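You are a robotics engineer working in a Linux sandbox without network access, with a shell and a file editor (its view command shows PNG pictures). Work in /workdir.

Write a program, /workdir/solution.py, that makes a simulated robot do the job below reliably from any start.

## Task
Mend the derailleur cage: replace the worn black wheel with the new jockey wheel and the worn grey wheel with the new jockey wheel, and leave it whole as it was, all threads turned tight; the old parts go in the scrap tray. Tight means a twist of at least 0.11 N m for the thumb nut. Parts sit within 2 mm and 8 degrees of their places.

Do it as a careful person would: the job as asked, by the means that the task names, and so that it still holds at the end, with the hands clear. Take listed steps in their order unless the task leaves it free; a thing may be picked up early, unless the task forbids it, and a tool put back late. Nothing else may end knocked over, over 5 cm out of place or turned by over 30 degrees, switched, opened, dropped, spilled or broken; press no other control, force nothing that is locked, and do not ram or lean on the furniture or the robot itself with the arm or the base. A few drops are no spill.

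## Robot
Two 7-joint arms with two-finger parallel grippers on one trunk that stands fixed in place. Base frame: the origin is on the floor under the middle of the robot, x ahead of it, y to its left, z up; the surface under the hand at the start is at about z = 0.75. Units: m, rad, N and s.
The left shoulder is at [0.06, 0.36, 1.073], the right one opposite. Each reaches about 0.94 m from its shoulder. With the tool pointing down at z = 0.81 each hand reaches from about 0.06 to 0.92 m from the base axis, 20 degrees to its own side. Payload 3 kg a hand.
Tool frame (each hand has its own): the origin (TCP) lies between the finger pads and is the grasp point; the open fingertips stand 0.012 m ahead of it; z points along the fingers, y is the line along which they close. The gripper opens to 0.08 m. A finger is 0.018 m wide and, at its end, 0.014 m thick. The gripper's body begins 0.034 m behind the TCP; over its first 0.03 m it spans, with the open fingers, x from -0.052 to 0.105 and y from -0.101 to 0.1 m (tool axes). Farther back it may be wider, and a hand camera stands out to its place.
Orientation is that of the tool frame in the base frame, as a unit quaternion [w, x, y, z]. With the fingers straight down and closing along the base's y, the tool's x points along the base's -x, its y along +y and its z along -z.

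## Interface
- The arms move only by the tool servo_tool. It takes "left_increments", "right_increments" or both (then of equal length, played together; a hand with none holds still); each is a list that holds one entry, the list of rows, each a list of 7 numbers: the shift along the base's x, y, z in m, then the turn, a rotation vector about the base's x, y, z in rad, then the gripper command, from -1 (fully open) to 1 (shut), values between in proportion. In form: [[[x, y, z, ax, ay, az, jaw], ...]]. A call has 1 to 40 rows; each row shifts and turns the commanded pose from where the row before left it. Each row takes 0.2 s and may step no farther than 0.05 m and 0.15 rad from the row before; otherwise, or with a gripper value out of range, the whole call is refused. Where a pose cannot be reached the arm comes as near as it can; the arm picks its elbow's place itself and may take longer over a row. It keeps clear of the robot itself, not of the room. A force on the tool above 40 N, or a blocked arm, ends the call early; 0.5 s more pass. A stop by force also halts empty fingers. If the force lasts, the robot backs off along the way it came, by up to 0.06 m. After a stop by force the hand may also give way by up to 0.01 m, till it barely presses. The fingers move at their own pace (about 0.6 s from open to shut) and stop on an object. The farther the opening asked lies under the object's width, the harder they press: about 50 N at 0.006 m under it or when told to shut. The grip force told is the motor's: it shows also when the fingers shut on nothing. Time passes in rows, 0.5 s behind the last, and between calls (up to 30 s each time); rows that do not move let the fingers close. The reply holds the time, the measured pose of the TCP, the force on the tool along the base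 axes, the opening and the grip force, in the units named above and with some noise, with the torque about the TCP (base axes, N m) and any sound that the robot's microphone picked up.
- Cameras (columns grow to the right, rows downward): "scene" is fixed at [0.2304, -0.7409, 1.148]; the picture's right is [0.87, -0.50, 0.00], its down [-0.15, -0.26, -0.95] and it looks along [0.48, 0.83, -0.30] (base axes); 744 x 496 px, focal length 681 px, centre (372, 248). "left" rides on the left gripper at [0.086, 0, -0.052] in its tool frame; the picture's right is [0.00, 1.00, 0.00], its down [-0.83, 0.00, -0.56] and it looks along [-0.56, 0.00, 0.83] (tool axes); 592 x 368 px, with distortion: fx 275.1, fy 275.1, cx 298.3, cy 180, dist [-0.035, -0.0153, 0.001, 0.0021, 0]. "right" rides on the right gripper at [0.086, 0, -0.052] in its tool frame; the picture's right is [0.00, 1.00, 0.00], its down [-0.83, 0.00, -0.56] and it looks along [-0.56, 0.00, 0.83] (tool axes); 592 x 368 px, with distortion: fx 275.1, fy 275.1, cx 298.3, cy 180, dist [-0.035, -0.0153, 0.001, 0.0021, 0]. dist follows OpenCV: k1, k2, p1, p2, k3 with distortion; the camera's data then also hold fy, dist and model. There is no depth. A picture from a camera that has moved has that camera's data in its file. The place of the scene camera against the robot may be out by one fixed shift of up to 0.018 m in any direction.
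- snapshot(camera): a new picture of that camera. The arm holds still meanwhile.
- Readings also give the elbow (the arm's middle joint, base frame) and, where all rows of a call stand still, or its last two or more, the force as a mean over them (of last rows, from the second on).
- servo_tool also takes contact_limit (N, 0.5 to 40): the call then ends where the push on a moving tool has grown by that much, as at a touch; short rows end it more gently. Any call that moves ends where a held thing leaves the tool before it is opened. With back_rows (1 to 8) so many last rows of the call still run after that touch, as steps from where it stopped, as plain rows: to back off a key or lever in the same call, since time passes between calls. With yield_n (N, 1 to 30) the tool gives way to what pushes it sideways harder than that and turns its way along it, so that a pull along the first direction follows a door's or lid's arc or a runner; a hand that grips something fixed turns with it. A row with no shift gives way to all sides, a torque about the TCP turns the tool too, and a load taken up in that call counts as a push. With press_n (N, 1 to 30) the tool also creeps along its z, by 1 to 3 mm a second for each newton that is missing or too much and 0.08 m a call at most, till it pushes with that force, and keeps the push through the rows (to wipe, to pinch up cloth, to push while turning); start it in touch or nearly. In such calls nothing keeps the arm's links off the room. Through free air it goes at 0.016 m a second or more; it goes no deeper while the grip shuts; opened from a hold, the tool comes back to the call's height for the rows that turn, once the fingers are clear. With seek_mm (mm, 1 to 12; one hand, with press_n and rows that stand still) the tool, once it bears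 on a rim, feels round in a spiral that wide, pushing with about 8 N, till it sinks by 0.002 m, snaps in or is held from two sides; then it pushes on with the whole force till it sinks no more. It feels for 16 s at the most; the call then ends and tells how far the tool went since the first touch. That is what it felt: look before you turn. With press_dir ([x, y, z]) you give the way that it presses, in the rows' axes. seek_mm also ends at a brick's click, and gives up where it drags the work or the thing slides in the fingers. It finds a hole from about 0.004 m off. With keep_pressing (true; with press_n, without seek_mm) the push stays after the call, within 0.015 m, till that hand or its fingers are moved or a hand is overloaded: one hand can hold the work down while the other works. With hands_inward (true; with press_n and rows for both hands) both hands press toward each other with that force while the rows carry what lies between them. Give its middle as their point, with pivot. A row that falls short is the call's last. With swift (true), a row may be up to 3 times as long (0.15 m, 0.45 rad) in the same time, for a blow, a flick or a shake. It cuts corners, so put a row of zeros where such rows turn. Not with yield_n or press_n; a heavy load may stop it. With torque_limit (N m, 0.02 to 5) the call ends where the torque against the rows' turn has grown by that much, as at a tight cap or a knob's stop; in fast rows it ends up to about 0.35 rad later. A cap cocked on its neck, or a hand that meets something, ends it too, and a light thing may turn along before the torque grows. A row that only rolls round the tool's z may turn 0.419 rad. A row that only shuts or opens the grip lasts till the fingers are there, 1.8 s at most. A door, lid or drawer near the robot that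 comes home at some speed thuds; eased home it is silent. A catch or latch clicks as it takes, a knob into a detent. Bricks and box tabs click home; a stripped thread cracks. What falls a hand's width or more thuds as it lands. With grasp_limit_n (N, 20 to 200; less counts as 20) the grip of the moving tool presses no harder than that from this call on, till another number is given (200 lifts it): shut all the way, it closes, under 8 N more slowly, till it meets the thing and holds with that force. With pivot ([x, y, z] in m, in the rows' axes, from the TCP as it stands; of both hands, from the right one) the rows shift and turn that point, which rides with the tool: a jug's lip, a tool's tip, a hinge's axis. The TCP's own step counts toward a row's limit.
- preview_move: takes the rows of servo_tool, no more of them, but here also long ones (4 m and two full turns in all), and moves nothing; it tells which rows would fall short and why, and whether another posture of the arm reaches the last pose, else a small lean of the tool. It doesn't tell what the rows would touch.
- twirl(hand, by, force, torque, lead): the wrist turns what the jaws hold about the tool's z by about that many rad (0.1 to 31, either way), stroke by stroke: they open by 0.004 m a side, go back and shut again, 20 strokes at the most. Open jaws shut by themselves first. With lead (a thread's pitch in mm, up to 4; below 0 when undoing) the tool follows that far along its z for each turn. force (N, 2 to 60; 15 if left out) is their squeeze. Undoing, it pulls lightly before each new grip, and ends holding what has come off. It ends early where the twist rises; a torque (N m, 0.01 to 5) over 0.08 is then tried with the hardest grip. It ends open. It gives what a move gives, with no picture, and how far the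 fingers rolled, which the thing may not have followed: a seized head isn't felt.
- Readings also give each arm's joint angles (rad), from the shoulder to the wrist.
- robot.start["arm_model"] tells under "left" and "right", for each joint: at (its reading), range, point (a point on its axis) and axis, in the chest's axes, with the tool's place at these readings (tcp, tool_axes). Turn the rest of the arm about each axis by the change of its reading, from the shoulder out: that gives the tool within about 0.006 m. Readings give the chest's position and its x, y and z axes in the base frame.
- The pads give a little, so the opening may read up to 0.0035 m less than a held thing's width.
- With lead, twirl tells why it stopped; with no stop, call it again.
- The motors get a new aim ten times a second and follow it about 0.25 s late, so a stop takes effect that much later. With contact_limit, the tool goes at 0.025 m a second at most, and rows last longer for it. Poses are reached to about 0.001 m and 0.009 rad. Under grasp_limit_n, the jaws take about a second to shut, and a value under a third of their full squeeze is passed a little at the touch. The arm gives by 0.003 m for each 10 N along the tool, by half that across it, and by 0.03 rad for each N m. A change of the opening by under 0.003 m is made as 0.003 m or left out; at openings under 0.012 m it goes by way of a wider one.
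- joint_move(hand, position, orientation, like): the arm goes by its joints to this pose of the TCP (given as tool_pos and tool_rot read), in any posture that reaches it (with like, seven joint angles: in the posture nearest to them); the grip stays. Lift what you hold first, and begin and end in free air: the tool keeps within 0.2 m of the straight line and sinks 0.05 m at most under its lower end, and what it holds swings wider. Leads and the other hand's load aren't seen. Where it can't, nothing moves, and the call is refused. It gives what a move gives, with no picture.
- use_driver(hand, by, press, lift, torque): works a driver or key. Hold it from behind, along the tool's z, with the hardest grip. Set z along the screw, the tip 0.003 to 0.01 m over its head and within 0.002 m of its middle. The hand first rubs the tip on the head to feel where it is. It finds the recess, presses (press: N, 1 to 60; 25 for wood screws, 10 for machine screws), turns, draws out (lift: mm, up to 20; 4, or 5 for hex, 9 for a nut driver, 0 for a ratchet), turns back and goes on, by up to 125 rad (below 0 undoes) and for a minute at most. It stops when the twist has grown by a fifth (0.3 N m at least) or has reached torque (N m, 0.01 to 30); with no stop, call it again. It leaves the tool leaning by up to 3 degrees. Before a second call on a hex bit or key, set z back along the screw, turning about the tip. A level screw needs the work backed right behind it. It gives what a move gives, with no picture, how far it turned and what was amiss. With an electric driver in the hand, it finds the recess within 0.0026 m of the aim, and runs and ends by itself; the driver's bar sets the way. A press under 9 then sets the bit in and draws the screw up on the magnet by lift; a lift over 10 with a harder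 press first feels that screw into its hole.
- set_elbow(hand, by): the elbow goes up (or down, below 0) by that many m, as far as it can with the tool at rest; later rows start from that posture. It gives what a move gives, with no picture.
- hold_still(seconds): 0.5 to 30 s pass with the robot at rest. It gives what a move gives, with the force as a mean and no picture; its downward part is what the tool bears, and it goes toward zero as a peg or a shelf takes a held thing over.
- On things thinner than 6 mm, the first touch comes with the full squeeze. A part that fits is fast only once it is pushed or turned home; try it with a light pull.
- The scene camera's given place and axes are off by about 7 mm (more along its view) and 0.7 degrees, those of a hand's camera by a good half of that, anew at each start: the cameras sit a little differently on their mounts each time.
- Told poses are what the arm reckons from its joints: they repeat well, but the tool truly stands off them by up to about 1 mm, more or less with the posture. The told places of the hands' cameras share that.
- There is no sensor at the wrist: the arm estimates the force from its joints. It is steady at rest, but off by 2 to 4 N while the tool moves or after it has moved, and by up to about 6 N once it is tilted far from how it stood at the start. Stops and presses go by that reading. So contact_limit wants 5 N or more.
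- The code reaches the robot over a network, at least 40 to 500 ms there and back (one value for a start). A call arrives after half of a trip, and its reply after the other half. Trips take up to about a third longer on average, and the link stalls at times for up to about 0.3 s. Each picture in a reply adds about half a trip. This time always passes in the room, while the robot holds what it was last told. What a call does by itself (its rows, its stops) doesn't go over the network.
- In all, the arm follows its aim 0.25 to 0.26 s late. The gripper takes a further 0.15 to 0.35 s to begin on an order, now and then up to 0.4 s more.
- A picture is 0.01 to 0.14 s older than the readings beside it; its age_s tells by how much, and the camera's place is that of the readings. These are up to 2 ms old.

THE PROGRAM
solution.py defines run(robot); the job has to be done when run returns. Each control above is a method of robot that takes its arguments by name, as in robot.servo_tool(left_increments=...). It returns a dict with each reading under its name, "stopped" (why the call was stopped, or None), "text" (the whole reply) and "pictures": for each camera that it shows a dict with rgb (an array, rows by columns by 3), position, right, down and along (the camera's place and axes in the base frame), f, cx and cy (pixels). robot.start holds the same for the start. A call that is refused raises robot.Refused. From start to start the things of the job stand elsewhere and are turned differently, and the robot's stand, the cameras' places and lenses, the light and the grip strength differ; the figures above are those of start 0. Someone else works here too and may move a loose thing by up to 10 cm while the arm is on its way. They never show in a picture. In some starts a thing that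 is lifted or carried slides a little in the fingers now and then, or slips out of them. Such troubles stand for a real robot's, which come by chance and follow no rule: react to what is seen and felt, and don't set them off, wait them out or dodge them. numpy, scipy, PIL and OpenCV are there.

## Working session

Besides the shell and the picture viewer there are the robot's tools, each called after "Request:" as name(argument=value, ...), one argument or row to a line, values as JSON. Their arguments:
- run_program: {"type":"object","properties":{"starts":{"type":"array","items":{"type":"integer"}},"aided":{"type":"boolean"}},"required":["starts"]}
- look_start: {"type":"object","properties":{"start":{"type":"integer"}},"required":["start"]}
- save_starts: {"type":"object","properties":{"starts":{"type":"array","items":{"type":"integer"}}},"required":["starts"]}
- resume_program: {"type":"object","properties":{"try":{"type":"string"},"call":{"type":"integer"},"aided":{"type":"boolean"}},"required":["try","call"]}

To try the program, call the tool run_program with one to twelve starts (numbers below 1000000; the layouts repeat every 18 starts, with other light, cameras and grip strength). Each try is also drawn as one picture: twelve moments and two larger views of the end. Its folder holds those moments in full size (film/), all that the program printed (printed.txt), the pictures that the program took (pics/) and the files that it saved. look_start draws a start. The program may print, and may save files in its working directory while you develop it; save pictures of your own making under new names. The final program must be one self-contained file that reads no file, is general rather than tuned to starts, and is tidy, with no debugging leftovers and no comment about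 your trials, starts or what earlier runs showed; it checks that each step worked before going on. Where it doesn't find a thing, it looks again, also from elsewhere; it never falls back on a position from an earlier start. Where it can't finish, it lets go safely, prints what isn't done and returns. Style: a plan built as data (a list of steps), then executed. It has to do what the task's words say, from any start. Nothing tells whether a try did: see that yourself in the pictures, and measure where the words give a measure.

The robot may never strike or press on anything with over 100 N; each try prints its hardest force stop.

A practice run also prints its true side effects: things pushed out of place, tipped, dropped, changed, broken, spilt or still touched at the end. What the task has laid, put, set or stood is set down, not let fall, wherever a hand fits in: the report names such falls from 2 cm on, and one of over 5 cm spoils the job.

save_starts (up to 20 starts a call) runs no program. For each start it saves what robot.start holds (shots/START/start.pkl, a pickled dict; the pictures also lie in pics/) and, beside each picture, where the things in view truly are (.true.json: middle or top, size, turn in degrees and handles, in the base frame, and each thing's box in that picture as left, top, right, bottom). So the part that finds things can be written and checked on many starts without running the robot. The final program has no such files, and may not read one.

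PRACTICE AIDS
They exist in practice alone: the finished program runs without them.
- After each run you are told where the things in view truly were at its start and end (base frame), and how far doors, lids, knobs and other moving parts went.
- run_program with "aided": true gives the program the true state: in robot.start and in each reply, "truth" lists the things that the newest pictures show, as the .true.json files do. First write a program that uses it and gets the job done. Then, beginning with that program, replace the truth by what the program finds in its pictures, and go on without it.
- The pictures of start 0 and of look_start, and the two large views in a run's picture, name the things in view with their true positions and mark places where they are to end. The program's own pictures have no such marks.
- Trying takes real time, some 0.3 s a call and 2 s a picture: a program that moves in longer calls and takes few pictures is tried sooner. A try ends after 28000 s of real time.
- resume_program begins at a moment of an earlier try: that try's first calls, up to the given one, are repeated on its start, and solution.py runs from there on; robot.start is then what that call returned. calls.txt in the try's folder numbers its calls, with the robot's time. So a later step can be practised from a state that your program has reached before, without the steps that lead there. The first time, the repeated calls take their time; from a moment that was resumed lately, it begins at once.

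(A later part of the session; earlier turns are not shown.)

Request:
run_program(
  starts=[112,113,114,115,116,117,130,131,132,133,134,135],
)

```text
start 112: the program ran to its end; ended at 782 s after 385 calls; force stops 0; side effects: none; picture: runs/015_start112/film.png
truly, at the start (base frame, m): rear derailleur middle [0.572, 0.203, 0.789], turned -113.0 degrees; new jockey wheel middle [0.616, 0.495, 0.771], turned -78.0 degrees; new jockey wheel middle [0.634, 0.404, 0.771], turned -78.0 degrees; cage plate middle [0.572, 0.203, 0.817], turned -113.0 degrees; thumb nut middle [0.586, 0.237, 0.823], turned -113.0 degrees; thumb nut middle [0.557, 0.169, 0.823], turned -113.0 degrees; worn black wheel middle [0.586, 0.237, 0.81], turned -113.0 degrees; worn grey wheel middle [0.557, 0.169, 0.81], turned -113.0 degrees; scrap tray top [0.541, -0.036, 0.754], turned -82.0 degrees; scrap tray middle [0.541, -0.036, 0.764], turned -82.0 degrees; derailleur leaflet middle [0.752, -0.199, 0.883], turned -83.0 degrees; jockey wheel board middle [0.542, 0.433, 0.76], turned -78.0 degrees
truly, at the end (base frame, m): rear derailleur middle [0.571, 0.202, 0.789], turned -113.0 degrees; new jockey wheel middle [0.556, 0.168, 0.81], turned -80.0 degrees; new jockey wheel middle [0.586, 0.235, 0.81], turned -81.0 degrees; cage plate middle [0.571, 0.202, 0.817], turned -114.0 degrees; thumb nut middle [0.585, 0.236, 0.823], turned 86.0 degrees; thumb nut middle [0.556, 0.168, 0.823], turned 100.0 degrees; worn black wheel middle [0.52, -0.023, 0.758], turned -147.0 degrees; worn grey wheel middle [0.563, -0.052, 0.758], turned -147.0 degrees; scrap tray top [0.542, -0.037, 0.754], turned -82.0 degrees; jockey wheel board middle [0.541, 0.434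, 0.76], turned -78.0 degrees; spare pedal middle [0.569, -0.542, 0.761], turned 4.0 degrees; spare pedal platform middle [0.573, -0.598, 0.761], turned to 0.0 degrees (shut 0.0, open 360.0)
truly, parts that move: spare pedal platform turns from 0 (shut) to 360 (open) degrees: 0 at the start, 0 to 0 on the way, 0 at the end; pliers handle turns from -6 (shut) to 32 (open) degrees: -0 at the start, -0 to -0 on the way, -0 at the end; ninth length of chain turns from -100 (shut) to 100 (open) degrees: -0 at the start, -0 to -0 on the way, -0 at the end; eighth length of chain turns from -100 (shut) to 100 (open) degrees: 0 at the start, 0 to 0 on the way, 0 at the end; second length of chain turns from -100 (shut) to 100 (open) degrees: -0 at the start, -0 to -0 on the way, -0 at the end; third length of chain turns from -100 (shut) to 100 (open) degrees: -0 at the start, -0 to -0 on the way, -0 at the end; fourth length of chain turns from -100 (shut) to 100 (open) degrees: 0 at the start, 0 to 0 on the way, 0 at the end; fifth length of chain turns from -100 (shut) to 100 (open) degrees: -0 at the start, -0 to -0 on the way, -0 at the end
The cage is mended and the worn wheels are in the scrap tray.

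start 113: the program ran to its end; ended at 898 s after 377 calls; force stops 0; side effects: none; picture: runs/015_start113/film.png
truly, at the start (base frame, m): rear derailleur middle [0.731, 0.152, 0.789], turned -55.0 degrees; new jockey wheel middle [0.753, 0.477, 0.771], turned -83.0 degrees; new jockey wheel middle [0.764, 0.385, 0.771], turned -83.0 degrees; cage plate middle [0.731, 0.152, 0.817], turned -55.0 degrees; thumb nut middle [0.71, 0.182, 0.823], turned -55.0 degrees; thumb nut middle [0.752, 0.121, 0.823], turned -55.0 degrees; worn black wheel middle [0.71, 0.181, 0.81], turned -55.0 degrees; worn grey wheel middle [0.753, 0.121, 0.81], turned -55.0 degrees; scrap tray top [0.673, -0.062, 0.754], turned -84.0 degrees; jockey wheel board middle [0.674, 0.421, 0.76], turned -83.0 degrees; scrap tray middle [0.673, -0.062, 0.764], turned -84.0 degrees
truly, at the end (base frame, m): rear derailleur middle [0.73, 0.151, 0.789], turned -55.0 degrees; new jockey wheel middle [0.751, 0.121, 0.81], turned -153.0 degrees; new jockey wheel middle [0.709, 0.181, 0.81], turned -153.0 degrees; cage plate middle [0.731, 0.151, 0.817], turned -55.0 degrees; thumb nut middle [0.709, 0.182, 0.823], turned 136.0 degrees; thumb nut middle [0.751, 0.121, 0.823], turned -176.0 degrees; worn black wheel middle [0.653, -0.048, 0.758], turned 15.0 degrees; worn grey wheel middle [0.697, -0.077, 0.758], turned -17.0 degrees; scrap tray top [0.674, -0.063, 0.754], turned -84.0 degrees
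truly, parts that move: pliers handle turns from -6 (shut) to 32 (open) degrees: -0 at the start, -0 to -0 on the way, -0 at the end; ninth length of chain turns from -100 (shut) to 100 (open) degrees: -0 at the start, -0 to -0 on the way, -0 at the end; derailleur cage turns from 0 (shut) to 70 (open) degrees: -0 at the start, -0 to -0 on the way, -0 at the end; second length of chain turns from -100 (shut) to 100 (open) degrees: -0 at the start, -0 to -0 on the way, -0 at the end; third length of chain turns from -100 (shut) to 100 (open) degrees: -0 at the start, -0 to -0 on the way, -0 at the end; fourth length of chain turns from -100 (shut) to 100 (open) degrees: 0 at the start, 0 to 0 on the way, 0 at the end; fifth length of chain turns from -100 (shut) to 100 (open) degrees: -0 at the start, -0 to -0 on the way, -0 at the end; sixth length of chain turns from -100 (shut) to 100 (open) degrees: -0 at the start, -0 to -0 on the way, -0 at the end
The cage is mended and the worn wheels are in the scrap tray.

start 114: the program ran to its end; ended at 841 s after 380 calls; force stops 0; side effects: none; picture: runs/015_start114/film.png
truly, at the start (base frame, m): rear derailleur middle [0.565, 0.333, 0.789], turned -16.0 degrees; new jockey wheel middle [0.5, 0.622, 0.771], turned -68.0 degrees; new jockey wheel middle [0.534, 0.536, 0.771], turned -68.0 degrees; cage plate middle [0.565, 0.333, 0.817], turned -16.0 degrees; thumb nut middle [0.53, 0.344, 0.823], turned -16.0 degrees; thumb nut middle [0.601, 0.323, 0.823], turned -16.0 degrees; worn black wheel middle [0.53, 0.344, 0.81], turned -16.0 degrees; worn grey wheel middle [0.601, 0.323, 0.81], turned -16.0 degrees; scrap tray top [0.625, 0.123, 0.754], turned -57.0 degrees; jockey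 wheel board middle [0.437, 0.548, 0.76], turned -68.0 degrees; scrap tray middle [0.625, 0.123, 0.764], turned -57.0 degrees; derailleur cage middle [0.529, 0.931, 0.876], turned to -0.0 degrees (shut 0.0, open 70.0)
truly, at the end (base frame, m): rear derailleur middle [0.565, 0.332, 0.789], turned -17.0 degrees; new jockey wheel middle [0.6, 0.322, 0.81], turned -148.0 degrees; new jockey wheel middle [0.529, 0.343, 0.81], turned -131.0 degrees; cage plate middle [0.564, 0.332, 0.817], turned -17.0 degrees; thumb nut middle [0.529, 0.343, 0.823], turned -141.0 degrees; thumb nut middle [0.6, 0.322, 0.823], turned -161.0 degrees; worn black wheel middle [0.635, 0.151, 0.758], turned 9.0 degrees; worn grey wheel middle [0.619, 0.099, 0.758], turned 8.0 degrees; scrap tray top [0.625, 0.124, 0.754], turned -57.0 degrees; jockey wheel board middle [0.437, 0.548, 0.76], turned -68.0 degrees
truly, parts that move: derailleur cage turns from 0 (shut) to 70 (open) degrees: -0 at the start, -0 to -0 on the way, -0 at the end; pliers handle turns from -6 (shut) to 32 (open) degrees: -0 at the start, -0 to -0 on the way, -0 at the end; ninth length of chain turns from -100 (shut) to 100 (open) degrees: -0 at the start, -0 to -0 on the way, -0 at the end; second length of chain turns from -100 (shut) to 100 (open) degrees: -0 at the start, -0 to -0 on the way, -0 at the end; third length of chain turns from -100 (shut) to 100 (open) degrees: -0 at the start, -0 to -0 on the way, -0 at the end; fourth length of chain turns from -100 (shut) to 100 (open) degrees: 0 at the start, 0 to 0 on the way, 0 at the end; fifth length of chain turns from -100 (shut) to 100 (open) degrees: -0 at the start, -0 to -0 on the way, -0 at the end; sixth length of chain turns from -100 (shut) to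 100 (open) degrees: -0 at the start, -0 to -0 on the way, -0 at the end
The cage is mended and the worn wheels are in the scrap tray.

start 115: the program ran to its end; ended at 905 s after 419 calls; force stops 0; side effects: none; picture: runs/015_start115/film.png
truly, at the start (base frame, m): rear derailleur middle [0.547, -0.112, 0.789], turned -85.0 degrees; new jockey wheel middle [0.744, 0.2, 0.771], turned -99.0 degrees; new jockey wheel middle [0.73, 0.109, 0.771], turned -99.0 degrees; cage plate middle [0.547, -0.112, 0.817], turned -85.0 degrees; thumb nut middle [0.544, -0.075, 0.823], turned -85.0 degrees; thumb nut middle [0.551, -0.149, 0.823], turned -85.0 degrees; worn black wheel middle [0.544, -0.076, 0.81], turned -85.0 degrees; worn grey wheel middle [0.551, -0.149, 0.81], turned -85.0 degrees; scrap tray top [0.703, -0.141, 0.754], turned 79.0 degrees; jockey wheel board middle [0.653, 0.168, 0.76], turned -99.0 degrees; derailleur leaflet middle [0.649, -0.562, 0.883], turned -95.0 degrees; scrap tray middle [0.703, -0.141, 0.764], turned 79.0 degrees; pliers handle middle [0.81, -0.308, 0.755], turned to -0.0 degrees (shut -6.0, open 32.0); pliers middle [0.801, -0.31, 0.755], turned -102.0 degrees; box spanner middle [0.833, -0.218, 0.767], turned -84.0 degrees; broken spoke middle [0.936, -0.344, 0.751], turned -102.0 degrees
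truly, at the end (base frame, m): rear derailleur middle [0.548, -0.112, 0.789], turned -85.0 degrees; new jockey wheel middle [0.551, -0.149, 0.81], turned -134.0 degrees; new jockey wheel middle [0.545, -0.075, 0.81], turned -134.0 degrees; cage plate middle [0.549, -0.112, 0.817], turned -85.0 degrees; thumb nut middle [0.545, -0.075, 0.823], turned 137.0 degrees; thumb nut middle [0.552, -0.149, 0.823], turned 143.0 degrees; worn black wheel middle [0.719, -0.161, 0.758], turned 177.0 degrees; worn grey wheel middle [0.685, -0.124, 0.758], turned -165.0 degrees; scrap tray top [0.703, -0.141, 0.754], turned 79.0 degrees; derailleur leaflet middle [0.649, -0.562, 0.883], turned -95.0 degrees
truly, parts that move: pliers handle turns from -6 (shut) to 32 (open) degrees: -0 at the start, -0 to -0 on the way, -0 at the end; derailleur cage turns from 0 (shut) to 70 (open) degrees: -0 at the start, -0 to -0 on the way, -0 at the end; second length of chain turns from -100 (shut) to 100 (open) degrees: -0 at the start, -0 to -0 on the way, -0 at the end; third length of chain turns from -100 (shut) to 100 (open) degrees: -0 at the start, -0 to -0 on the way, -0 at the end; fourth length of chain turns from -100 (shut) to 100 (open) degrees: 0 at the start, 0 to 0 on the way, 0 at the end; fifth length of chain turns from -100 (shut) to 100 (open) degrees: -0 at the start, -0 to -0 on the way, -0 at the end; sixth length of chain turns from -100 (shut) to 100 (open) degrees: -0 at the start, -0 to -0 on the way, -0 at the end; ninth length of chain turns from -100 (shut) to 100 (open) degrees: -0 at the start, -0 to -0 on the way, -0 at the end
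Trying to set the first nut on its stud: the first nut has slid in the fingers.
The cage is mended and the worn wheels are in the scrap tray.

start 116: the program ran to its end; ended at 841 s after 375 calls; force stops 0; side effects: none; picture: runs/015_start116/film.png
truly, at the start (base frame, m): rear derailleur middle [0.658, 0.035, 0.789], turned -95.0 degrees; new jockey wheel middle [0.691, 0.333, 0.771], turned -88.0 degrees; new jockey wheel middle [0.694, 0.241, 0.771], turned -88.0 degrees; cage plate middle [0.658, 0.035, 0.817], turned -95.0 degrees; thumb nut middle [0.661, 0.072, 0.823], turned -95.0 degrees; thumb nut middle [0.655, -0.002, 0.823], turned -95.0 degrees; worn black wheel middle [0.661, 0.072, 0.81], turned -95.0 degrees; worn grey wheel middle [0.655, -0.002, 0.81], turned -95.0 degrees; scrap tray top [0.519, -0.155, 0.754], turned -95.0 degrees; jockey wheel board middle [0.607, 0.285, 0.76], turned -88.0 degrees; derailleur leaflet middle [0.709, -0.385, 0.883], turned -94.0 degrees; scrap tray middle [0.519, -0.155, 0.764], turned -95.0 degrees; pliers handle middle [0.827, -0.12, 0.755], turned to -0.0 degrees (shut -6.0, open 32.0); pliers middle [0.819, -0.123, 0.755], turned -95.0 degrees; box spanner middle [0.839, -0.028, 0.767], turned -77.0 degrees
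truly, at the end (base frame, m): rear derailleur middle [0.657, 0.035, 0.789], turned -95.0 degrees; new jockey wheel middle [0.654, -0.001, 0.81], turned 167.0 degrees; new jockey wheel middle [0.66, 0.072, 0.81], turned -177.0 degrees; cage plate middle [0.657, 0.036, 0.817], turned -95.0 degrees; thumb nut middle [0.66, 0.072, 0.823], turned 140.0 degrees; thumb nut middle [0.654, -0.001, 0.823], turned 114.0 degrees; worn black wheel middle [0.542, -0.14, 0.758], turned -13.0 degrees; worn grey wheel middle [0.5, -0.173, 0.758], turned -30.0 degrees; scrap tray top [0.52, -0.156, 0.754], turned -95.0 degrees; spare pedal middle [0.438, -0.655, 0.761], turned -9.0 degrees; spare pedal platform middle [0.43, -0.71, 0.761], turned to 0.0 degrees (shut 0.0, open 360.0); derailleur leaflet middle [0.709, -0.385, 0.883], turned -94.0 degrees; pedal middle [0.549, -0.664, 0.761], turned 5.0 degrees
truly, parts that move: pliers handle turns from -6 (shut) to 32 (open) degrees: -0 at the start, -0 to -0 on the way, -0 at the end; spare pedal platform turns from 0 (shut) to 360 (open) degrees: 0 at the start, 0 to 0 on the way, 0 at the end; ninth length of chain turns from -100 (shut) to 100 (open) degrees: -0 at the start, -0 to -0 on the way, -0 at the end; third length of chain turns from -100 (shut) to 100 (open) degrees: -0 at the start, -0 to -0 on the way, -0 at the end; second length of chain turns from -100 (shut) to 100 (open) degrees: -0 at the start, -0 to -0 on the way, -0 at the end; fourth length of chain turns from -100 (shut) to 100 (open) degrees: 0 at the start, 0 to 0 on the way, 0 at the end; fifth length of chain turns from -100 (shut) to 100 (open) degrees: -0 at the start, -0 to -0 on the way, -0 at the end; sixth length of chain turns from -100 (shut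) to 100 (open) degrees: -0 at the start, -0 to -0 on the way, -0 at the end
The cage is mended and the worn wheels are in the scrap tray.

start 117: the program ran to its end; ended at 833 s after 388 calls; force stops 0; side effects: none; picture: runs/015_start117/film.png
truly, at the start (base frame, m): rear derailleur middle [0.659, -0.179, 0.789], turned -133.0 degrees; new jockey wheel middle [0.808, 0.129, 0.771], turned -102.0 degrees; new jockey wheel middle [0.788, 0.038, 0.771], turned -102.0 degrees; cage plate middle [0.659, -0.179, 0.817], turned -133.0 degrees; thumb nut middle [0.684, -0.152, 0.823], turned -133.0 degrees; thumb nut middle [0.634, -0.206, 0.823], turned -133.0 degrees; worn black wheel middle [0.684, -0.152, 0.81], turned -133.0 degrees; worn grey wheel middle [0.633, -0.206, 0.81], turned -133.0 degrees; scrap tray top [0.519, -0.355, 0.754], turned -105.0 degrees; scrap tray middle [0.519, -0.355, 0.764], turned -105.0 degrees; jockey wheel board middle [0.715, 0.102, 0.76], turned -102.0 degrees; derailleur leaflet middle [0.653, -0.597, 0.883], turned -100.0 degrees; pliers handle middle [0.828, -0.374, 0.755], turned to -0.0 degrees (shut -6.0, open 32.0); pliers middle [0.819, -0.375, 0.755], turned -105.0 degrees; box spanner middle [0.856, -0.285, 0.767], turned -87.0 degrees
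truly, at the end (base frame, m): rear derailleur middle [0.66, -0.179, 0.789], turned -133.0 degrees; new jockey wheel middle [0.634, -0.206, 0.81], turned -132.0 degrees; new jockey wheel middle [0.684, -0.152, 0.81], turned -116.0 degrees; cage plate middle [0.66, -0.179, 0.817], turned -133.0 degrees; thumb nut middle [0.685, -0.152, 0.823], turned 3.0 degrees; thumb nut middle [0.634, -0.206, 0.823], turned 22.0 degrees; worn black wheel middle [0.536, -0.378, 0.758], turned 158.0 degrees; worn grey wheel middle [0.504, -0.334, 0.758], turned -170.0 degrees; scrap tray top [0.519, -0.355, 0.754], turned -105.0 degrees; scrap tray middle [0.519, -0.355, 0.764], turned -105.0 degrees; derailleur leaflet middle [0.653, -0.597, 0.883], turned -100.0 degrees
truly, parts that move: pliers handle turns from -6 (shut) to 32 (open) degrees: -0 at the start, -0 to -0 on the way, -0 at the end; ninth length of chain turns from -100 (shut) to 100 (open) degrees: -0 at the start, -0 to -0 on the way, -0 at the end; third length of chain turns from -100 (shut) to 100 (open) degrees: -0 at the start, -0 to -0 on the way, -0 at the end; fourth length of chain turns from -100 (shut) to 100 (open) degrees: 0 at the start, 0 to 0 on the way, 0 at the end; second length of chain turns from -100 (shut) to 100 (open) degrees: -0 at the start, -0 to -0 on the way, -0 at the end; derailleur cage turns from 0 (shut) to 70 (open) degrees: -0 at the start, -0 to -0 on the way, -0 at the end; fifth length of chain turns from -100 (shut) to 100 (open) degrees: -0 at the start, -0 to -0 on the way, -0 at the end; seventeenth length of chain turns from -100 (shut) to 100 (open) degrees: 0 at the start, 0 to 0 on the way, 0 at the end
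The cage is mended and the worn wheels are in the scrap tray.

start 130: the program ran to its end; ended at 864 s after 379 calls; force stops 0; side effects: none; picture: runs/015_start130/film.png
truly, at the start (base frame, m): rear derailleur middle [0.572, 0.203, 0.789], turned -113.0 degrees; new jockey wheel middle [0.616, 0.495, 0.771], turned -78.0 degrees; new jockey wheel middle [0.634, 0.404, 0.771], turned -78.0 degrees; cage plate middle [0.572, 0.203, 0.817], turned -113.0 degrees; thumb nut middle [0.586, 0.237, 0.823], turned -113.0 degrees; thumb nut middle [0.557, 0.169, 0.823], turned -113.0 degrees; worn black wheel middle [0.586, 0.237, 0.81], turned -113.0 degrees; worn grey wheel middle [0.557, 0.168, 0.81], turned -113.0 degrees; scrap tray top [0.541, -0.036, 0.754], turned -82.0 degrees; jockey wheel board middle [0.542, 0.433, 0.76], turned -78.0 degrees; derailleur leaflet middle [0.752, -0.199, 0.883], turned -83.0 degrees; scrap tray middle [0.541, -0.036, 0.764], turned -82.0 degrees; pliers handle middle [0.834, 0.064, 0.755], turned to -0.0 degrees (shut -6.0, open 32.0); pliers middle [0.827, 0.059, 0.755], turned -82.0 degrees; box spanner middle [0.826, 0.156, 0.767], turned -64.0 degrees
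truly, at the end (base frame, m): rear derailleur middle [0.571, 0.203, 0.789], turned -113.0 degrees; new jockey wheel middle [0.556, 0.169, 0.81], turned -113.0 degrees; new jockey wheel middle [0.585, 0.236, 0.81], turned -97.0 degrees; cage plate middle [0.571, 0.203, 0.817], turned -113.0 degrees; thumb nut middle [0.585, 0.237, 0.823], turned 94.0 degrees; thumb nut middle [0.556, 0.169, 0.823], turned 96.0 degrees; worn black wheel middle [0.519, -0.022, 0.758], turned -147.0 degrees; worn grey wheel middle [0.563, -0.051, 0.758], turned -147.0 degrees; scrap tray top [0.541, -0.036, 0.754], turned -82.0 degrees; jockey wheel board middle [0.542, 0.433, 0.76], turned -78.0 degrees; spare pedal middle [0.569, -0.542, 0.761], turned 4.0 degrees; spare pedal platform middle [0.573, -0.598, 0.761], turned to 0.0 degrees (shut 0.0, open 360.0)
truly, parts that move: pliers handle turns from -6 (shut) to 32 (open) degrees: -0 at the start, -0 to -0 on the way, -0 at the end; spare pedal platform turns from 0 (shut) to 360 (open) degrees: 0 at the start, 0 to 0 on the way, 0 at the end; ninth length of chain turns from -100 (shut) to 100 (open) degrees: -0 at the start, -0 to -0 on the way, -0 at the end; second length of chain turns from -100 (shut) to 100 (open) degrees: -0 at the start, -0 to -0 on the way, -0 at the end; third length of chain turns from -100 (shut) to 100 (open) degrees: -0 at the start, -0 to -0 on the way, -0 at the end; fourth length of chain turns from -100 (shut) to 100 (open) degrees: 0 at the start, 0 to 0 on the way, 0 at the end; fifth length of chain turns from -100 (shut) to 100 (open) degrees: -0 at the start, -0 to -0 on the way, -0 at the end; sixth length of chain turns from -100 (shut) to 100 (open) degrees: -0 at the start, -0 to -0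 on the way, -0 at the end
The cage is mended and the worn wheels are in the scrap tray.

start 131: the program ran to its end; ended at 862 s after 402 calls; force stops 0; side effects: none; picture: runs/015_start131/film.png
truly, at the start (base frame, m): rear derailleur middle [0.731, 0.151, 0.789], turned -55.0 degrees; new jockey wheel middle [0.753, 0.477, 0.771], turned -83.0 degrees; new jockey wheel middle [0.764, 0.385, 0.771], turned -83.0 degrees; cage plate middle [0.731, 0.151, 0.817], turned -55.0 degrees; thumb nut middle [0.71, 0.182, 0.823], turned -55.0 degrees; thumb nut middle [0.752, 0.121, 0.823], turned -55.0 degrees; worn black wheel middle [0.71, 0.181, 0.81], turned -55.0 degrees; worn grey wheel middle [0.753, 0.121, 0.81], turned -55.0 degrees; scrap tray top [0.673, -0.063, 0.754], turned -84.0 degrees; scrap tray middle [0.673, -0.063, 0.764], turned -84.0 degrees; jockey wheel board middle [0.674, 0.421, 0.76], turned -83.0 degrees
truly, at the end (base frame, m): rear derailleur middle [0.731, 0.151, 0.789], turned -55.0 degrees; new jockey wheel middle [0.752, 0.121, 0.81], turned -137.0 degrees; new jockey wheel middle [0.709, 0.181, 0.81], turned -153.0 degrees; cage plate middle [0.731, 0.151, 0.817], turned -54.0 degrees; thumb nut middle [0.709, 0.182, 0.823], turned 140.0 degrees; thumb nut middle [0.752, 0.121, 0.823], turned 170.0 degrees; worn black wheel middle [0.654, -0.047, 0.758], turned 31.0 degrees; worn grey wheel middle [0.693, -0.078, 0.758], turned -17.0 degrees; scrap tray top [0.674, -0.063, 0.754], turned -84.0 degrees
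truly, parts that move: pliers handle turns from -6 (shut) to 32 (open) degrees: -0 at the start, -0 to -0 on the way, -0 at the end; ninth length of chain turns from -100 (shut) to 100 (open) degrees: -0 at the start, -0 to -0 on the way, -0 at the end; derailleur cage turns from 0 (shut) to 70 (open) degrees: -0 at the start, -0 to -0 on the way, -0 at the end; second length of chain turns from -100 (shut) to 100 (open) degrees: -0 at the start, -0 to -0 on the way, -0 at the end; third length of chain turns from -100 (shut) to 100 (open) degrees: -0 at the start, -0 to -0 on the way, -0 at the end; fourth length of chain turns from -100 (shut) to 100 (open) degrees: 0 at the start, 0 to 0 on the way, 0 at the end; fifth length of chain turns from -100 (shut) to 100 (open) degrees: -0 at the start, -0 to -0 on the way, -0 at the end; sixth length of chain turns from -100 (shut) to 100 (open) degrees: -0 at the start, -0 to -0 on the way, -0 at the end
Trying to fit a new wheel in its place: the first new wheel has slid in the fingers.
The cage is mended and the worn wheels are in the scrap tray.

start 132: the program ran to its end; ended at 830 s after 376 calls; force stops 0; side effects: none; picture: runs/015_start132/film.png
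truly, at the start (base frame, m): rear derailleur middle [0.565, 0.333, 0.789], turned -16.0 degrees; new jockey wheel middle [0.5, 0.622, 0.771], turned -68.0 degrees; new jockey wheel middle [0.534, 0.536, 0.771], turned -68.0 degrees; cage plate middle [0.565, 0.333, 0.817], turned -16.0 degrees; thumb nut middle [0.53, 0.344, 0.823], turned -16.0 degrees; thumb nut middle [0.601, 0.323, 0.823], turned -16.0 degrees; worn black wheel middle [0.53, 0.344, 0.81], turned -16.0 degrees; worn grey wheel middle [0.601, 0.323, 0.81], turned -16.0 degrees; scrap tray top [0.625, 0.123, 0.754], turned -57.0 degrees; jockey wheel board middle [0.437, 0.548, 0.76], turned -68.0 degrees; scrap tray middle [0.625, 0.123, 0.764], turned -57.0 degrees; derailleur leaflet middle [0.916, 0.051, 0.883], turned -59.0 degrees; box spanner middle [0.8, 0.42, 0.767], turned -39.0 degrees
truly, at the end (base frame, m): rear derailleur middle [0.565, 0.334, 0.789], turned -16.0 degrees; new jockey wheel middle [0.6, 0.323, 0.81], turned -147.0 degrees; new jockey wheel middle [0.529, 0.344, 0.81], turned -131.0 degrees; cage plate middle [0.565, 0.334, 0.817], turned -17.0 degrees; thumb nut middle [0.53, 0.344, 0.823], turned -152.0 degrees; thumb nut middle [0.601, 0.323, 0.823], turned -143.0 degrees; worn black wheel middle [0.635, 0.149, 0.758], turned 9.0 degrees; worn grey wheel middle [0.619, 0.099, 0.758], turned 8.0 degrees; scrap tray top [0.625, 0.123, 0.754], turned -57.0 degrees; jockey wheel board middle [0.437, 0.548, 0.76], turned -68.0 degrees
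truly, parts that move: pliers handle turns from -6 (shut) to 32 (open) degrees: -0 at the start, -0 to -0 on the way, -0 at the end; ninth length of chain turns from -100 (shut) to 100 (open) degrees: -0 at the start, -0 to -0 on the way, -0 at the end; second length of chain turns from -100 (shut) to 100 (open) degrees: -0 at the start, -0 to -0 on the way, -0 at the end; third length of chain turns from -100 (shut) to 100 (open) degrees: -0 at the start, -0 to -0 on the way, -0 at the end; fourth length of chain turns from -100 (shut) to 100 (open) degrees: 0 at the start, 0 to 0 on the way, 0 at the end; derailleur cage turns from 0 (shut) to 70 (open) degrees: -0 at the start, -0 to -0 on the way, -0 at the end; fifth length of chain turns from -100 (shut) to 100 (open) degrees: -0 at the start, -0 to -0 on the way, -0 at the end; sixth length of chain turns from -100 (shut) to 100 (open) degrees: -0 at the start, -0 to -0 on the way, -0 at the end
The cage is mended and the worn wheels are in the scrap tray.

start 133: the program ran to its end; ended at 889 s after 396 calls; force stops 0; side effects: none; picture: runs/015_start133/film.png
truly, at the start (base frame, m): rear derailleur middle [0.547, -0.112, 0.789], turned -85.0 degrees; new jockey wheel middle [0.744, 0.2, 0.771], turned -99.0 degrees; new jockey wheel middle [0.73, 0.109, 0.771], turned -99.0 degrees; cage plate middle [0.547, -0.112, 0.817], turned -85.0 degrees; thumb nut middle [0.544, -0.075, 0.823], turned -85.0 degrees; thumb nut middle [0.551, -0.149, 0.823], turned -85.0 degrees; worn black wheel middle [0.544, -0.076, 0.81], turned -85.0 degrees; worn grey wheel middle [0.551, -0.149, 0.81], turned -85.0 degrees; scrap tray top [0.703, -0.141, 0.754], turned 79.0 degrees;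 jockey wheel board middle [0.653, 0.168, 0.76], turned -99.0 degrees; derailleur leaflet middle [0.649, -0.562, 0.883], turned -95.0 degrees; scrap tray middle [0.703, -0.141, 0.764], turned 79.0 degrees; pliers handle middle [0.81, -0.308, 0.755], turned to -0.0 degrees (shut -6.0, open 32.0); pliers middle [0.801, -0.31, 0.755], turned -102.0 degrees
truly, at the end (base frame, m): rear derailleur middle [0.547, -0.112, 0.789], turned -85.0 degrees; new jockey wheel middle [0.55, -0.149, 0.81], turned -150.0 degrees; new jockey wheel middle [0.544, -0.075, 0.81], turned -133.0 degrees; cage plate middle [0.548, -0.112, 0.817], turned -85.0 degrees; thumb nut middle [0.544, -0.075, 0.823], turned 133.0 degrees; thumb nut middle [0.551, -0.148, 0.823], turned 158.0 degrees; worn black wheel middle [0.72, -0.16, 0.758], turned 178.0 degrees; worn grey wheel middle [0.685, -0.123, 0.758], turned -150.0 degrees; scrap tray top [0.703, -0.141, 0.754], turned 79.0 degrees; derailleur leaflet middle [0.649, -0.562, 0.883], turned -95.0 degrees
truly, parts that move: pliers handle turns from -6 (shut) to 32 (open) degrees: -0 at the start, -0 to -0 on the way, -0 at the end; derailleur cage turns from 0 (shut) to 70 (open) degrees: -0 at the start, -0 to -0 on the way, -0 at the end; second length of chain turns from -100 (shut) to 100 (open) degrees: -0 at the start, -0 to -0 on the way, -0 at the end; third length of chain turns from -100 (shut) to 100 (open) degrees: -0 at the start, -0 to -0 on the way, -0 at the end; fourth length of chain turns from -100 (shut) to 100 (open) degrees: 0 at the start, 0 to 0 on the way, 0 at the end; fifth length of chain turns from -100 (shut) to 100 (open) degrees: -0 at the start, -0 to -0 on the way, -0 at the end; sixth length of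 chain turns from -100 (shut) to 100 (open) degrees: -0 at the start, -0 to -0 on the way, -0 at the end; ninth length of chain turns from -100 (shut) to 100 (open) degrees: -0 at the start, -0 to -0 on the way, -0 at the end
The cage is mended and the worn wheels are in the scrap tray.

start 134: the program ran to its end; ended at 762 s after 377 calls; force stops 0; side effects: none; picture: runs/015_start134/film.png
truly, at the start (base frame, m): rear derailleur middle [0.658, 0.035, 0.789], turned -95.0 degrees; new jockey wheel middle [0.691, 0.333, 0.771], turned -88.0 degrees; new jockey wheel middle [0.694, 0.241, 0.771], turned -88.0 degrees; cage plate middle [0.658, 0.035, 0.817], turned -95.0 degrees; thumb nut middle [0.661, 0.072, 0.823], turned -95.0 degrees; thumb nut middle [0.655, -0.002, 0.823], turned -95.0 degrees; worn black wheel middle [0.661, 0.072, 0.81], turned -95.0 degrees; worn grey wheel middle [0.655, -0.002, 0.81], turned -95.0 degrees; scrap tray top [0.519, -0.155, 0.754], turned -95.0 degrees; jockey wheel board middle [0.607, 0.285, 0.76], turned -88.0 degrees; scrap tray middle [0.519, -0.155, 0.764], turned -95.0 degrees; derailleur leaflet middle [0.709, -0.385, 0.883], turned -94.0 degrees
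truly, at the end (base frame, m): rear derailleur middle [0.657, 0.034, 0.789], turned -95.0 degrees; new jockey wheel middle [0.654, -0.003, 0.81], turned -177.0 degrees; new jockey wheel middle [0.66, 0.071, 0.81], turned -177.0 degrees; cage plate middle [0.658, 0.034, 0.817], turned -95.0 degrees; thumb nut middle [0.661, 0.071, 0.823], turned 138.0 degrees; thumb nut middle [0.654, -0.002, 0.823], turned 116.0 degrees; worn black wheel middle [0.526, -0.114, 0.758], turned -13.0 degrees; worn grey wheel middle [0.498, -0.17, 0.758], turned -28.0 degrees; scrap tray top [0.52, -0.155, 0.754], turned -95.0 degrees; spare pedal middle [0.438, -0.655, 0.761], turned -9.0 degrees; spare pedal platform middle [0.43, -0.71, 0.761], turned to 0.0 degrees (shut 0.0, open 360.0); derailleur leaflet middle [0.709, -0.385, 0.883], turned -94.0 degrees; pedal middle [0.549, -0.664, 0.761], turned 5.0 degrees
truly, parts that move: spare pedal platform turns from 0 (shut) to 360 (open) degrees: 0 at the start, 0 to 0 on the way, 0 at the end; pliers handle turns from -6 (shut) to 32 (open) degrees: -0 at the start, -0 to -0 on the way, -0 at the end; ninth length of chain turns from -100 (shut) to 100 (open) degrees: -0 at the start, -0 to -0 on the way, -0 at the end; third length of chain turns from -100 (shut) to 100 (open) degrees: -0 at the start, -0 to -0 on the way, -0 at the end; second length of chain turns from -100 (shut) to 100 (open) degrees: -0 at the start, -0 to -0 on the way, -0 at the end; fourth length of chain turns from -100 (shut) to 100 (open) degrees: 0 at the start, 0 to 0 on the way, 0 at the end; derailleur cage turns from 0 (shut) to 70 (open) degrees: -0 at the start, -0 to -0 on the way, -0 at the end; fifth length of chain turns from -100 (shut) to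 100 (open) degrees: -0 at the start, -0 to -0 on the way, -0 at the end
The cage is mended and the worn wheels are in the scrap tray.

start 135: the program ran to its end; ended at 915 s after 422 calls; force stops 0; side effects: none; picture: runs/015_start135/film.png
truly, at the start (base frame, m): rear derailleur middle [0.659, -0.179, 0.789], turned -133.0 degrees; new jockey wheel middle [0.808, 0.129, 0.771], turned -102.0 degrees; new jockey wheel middle [0.788, 0.038, 0.771], turned -102.0 degrees; cage plate middle [0.659, -0.179, 0.817], turned -133.0 degrees; thumb nut middle [0.684, -0.152, 0.823], turned -133.0 degrees; thumb nut middle [0.634, -0.206, 0.823], turned -133.0 degrees; worn black wheel middle [0.684, -0.152, 0.81], turned -133.0 degrees; worn grey wheel middle [0.633, -0.206, 0.81], turned -133.0 degrees; scrap tray top [0.519, -0.355, 0.754], turned -105.0 degrees; scrap tray middle [0.519, -0.355, 0.764], turned -105.0 degrees; derailleur leaflet middle [0.653, -0.597, 0.883], turned -100.0 degrees; jockey wheel board middle [0.715, 0.102, 0.76], turned -102.0 degrees
truly, at the end (base frame, m): rear derailleur middle [0.659, -0.178, 0.789], turned -134.0 degrees; new jockey wheel middle [0.633, -0.205, 0.81], turned -167.0 degrees; new jockey wheel middle [0.684, -0.152, 0.81], turned -117.0 degrees; cage plate middle [0.659, -0.178, 0.817], turned -133.0 degrees; thumb nut middle [0.684, -0.151, 0.823], turned -18.0 degrees; thumb nut middle [0.633, -0.205, 0.823], turned 14.0 degrees; worn black wheel middle [0.534, -0.376, 0.758], turned 157.0 degrees; worn grey wheel middle [0.504, -0.334, 0.758], turned -170.0 degrees; scrap tray top [0.519, -0.355, 0.754], turned -105.0 degrees; scrap tray middle [0.519, -0.355, 0.764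], turned -105.0 degrees; derailleur leaflet middle [0.653, -0.597, 0.883], turned -100.0 degrees
truly, parts that move: pliers handle turns from -6 (shut) to 32 (open) degrees: -0 at the start, -0 to -0 on the way, -0 at the end; ninth length of chain turns from -100 (shut) to 100 (open) degrees: -0 at the start, -0 to -0 on the way, -0 at the end; third length of chain turns from -100 (shut) to 100 (open) degrees: -0 at the start, -0 to -0 on the way, -0 at the end; fourth length of chain turns from -100 (shut) to 100 (open) degrees: 0 at the start, 0 to 0 on the way, 0 at the end; second length of chain turns from -100 (shut) to 100 (open) degrees: -0 at the start, -0 to -0 on the way, -0 at the end; derailleur cage turns from 0 (shut) to 70 (open) degrees: -0 at the start, -0 to -0 on the way, -0 at the end; fifth length of chain turns from -100 (shut) to 100 (open) degrees: -0 at the start, -0 to -0 on the way, -0 at the end; eighteenth length of chain turns from -100 (shut) to 100 (open) degrees: 0 at the start, 0 to 0 on the way, 0 at the end
Trying to put the plate back: the plate has slid in the fingers.
The cage is mended and the worn wheels are in the scrap tray.
```

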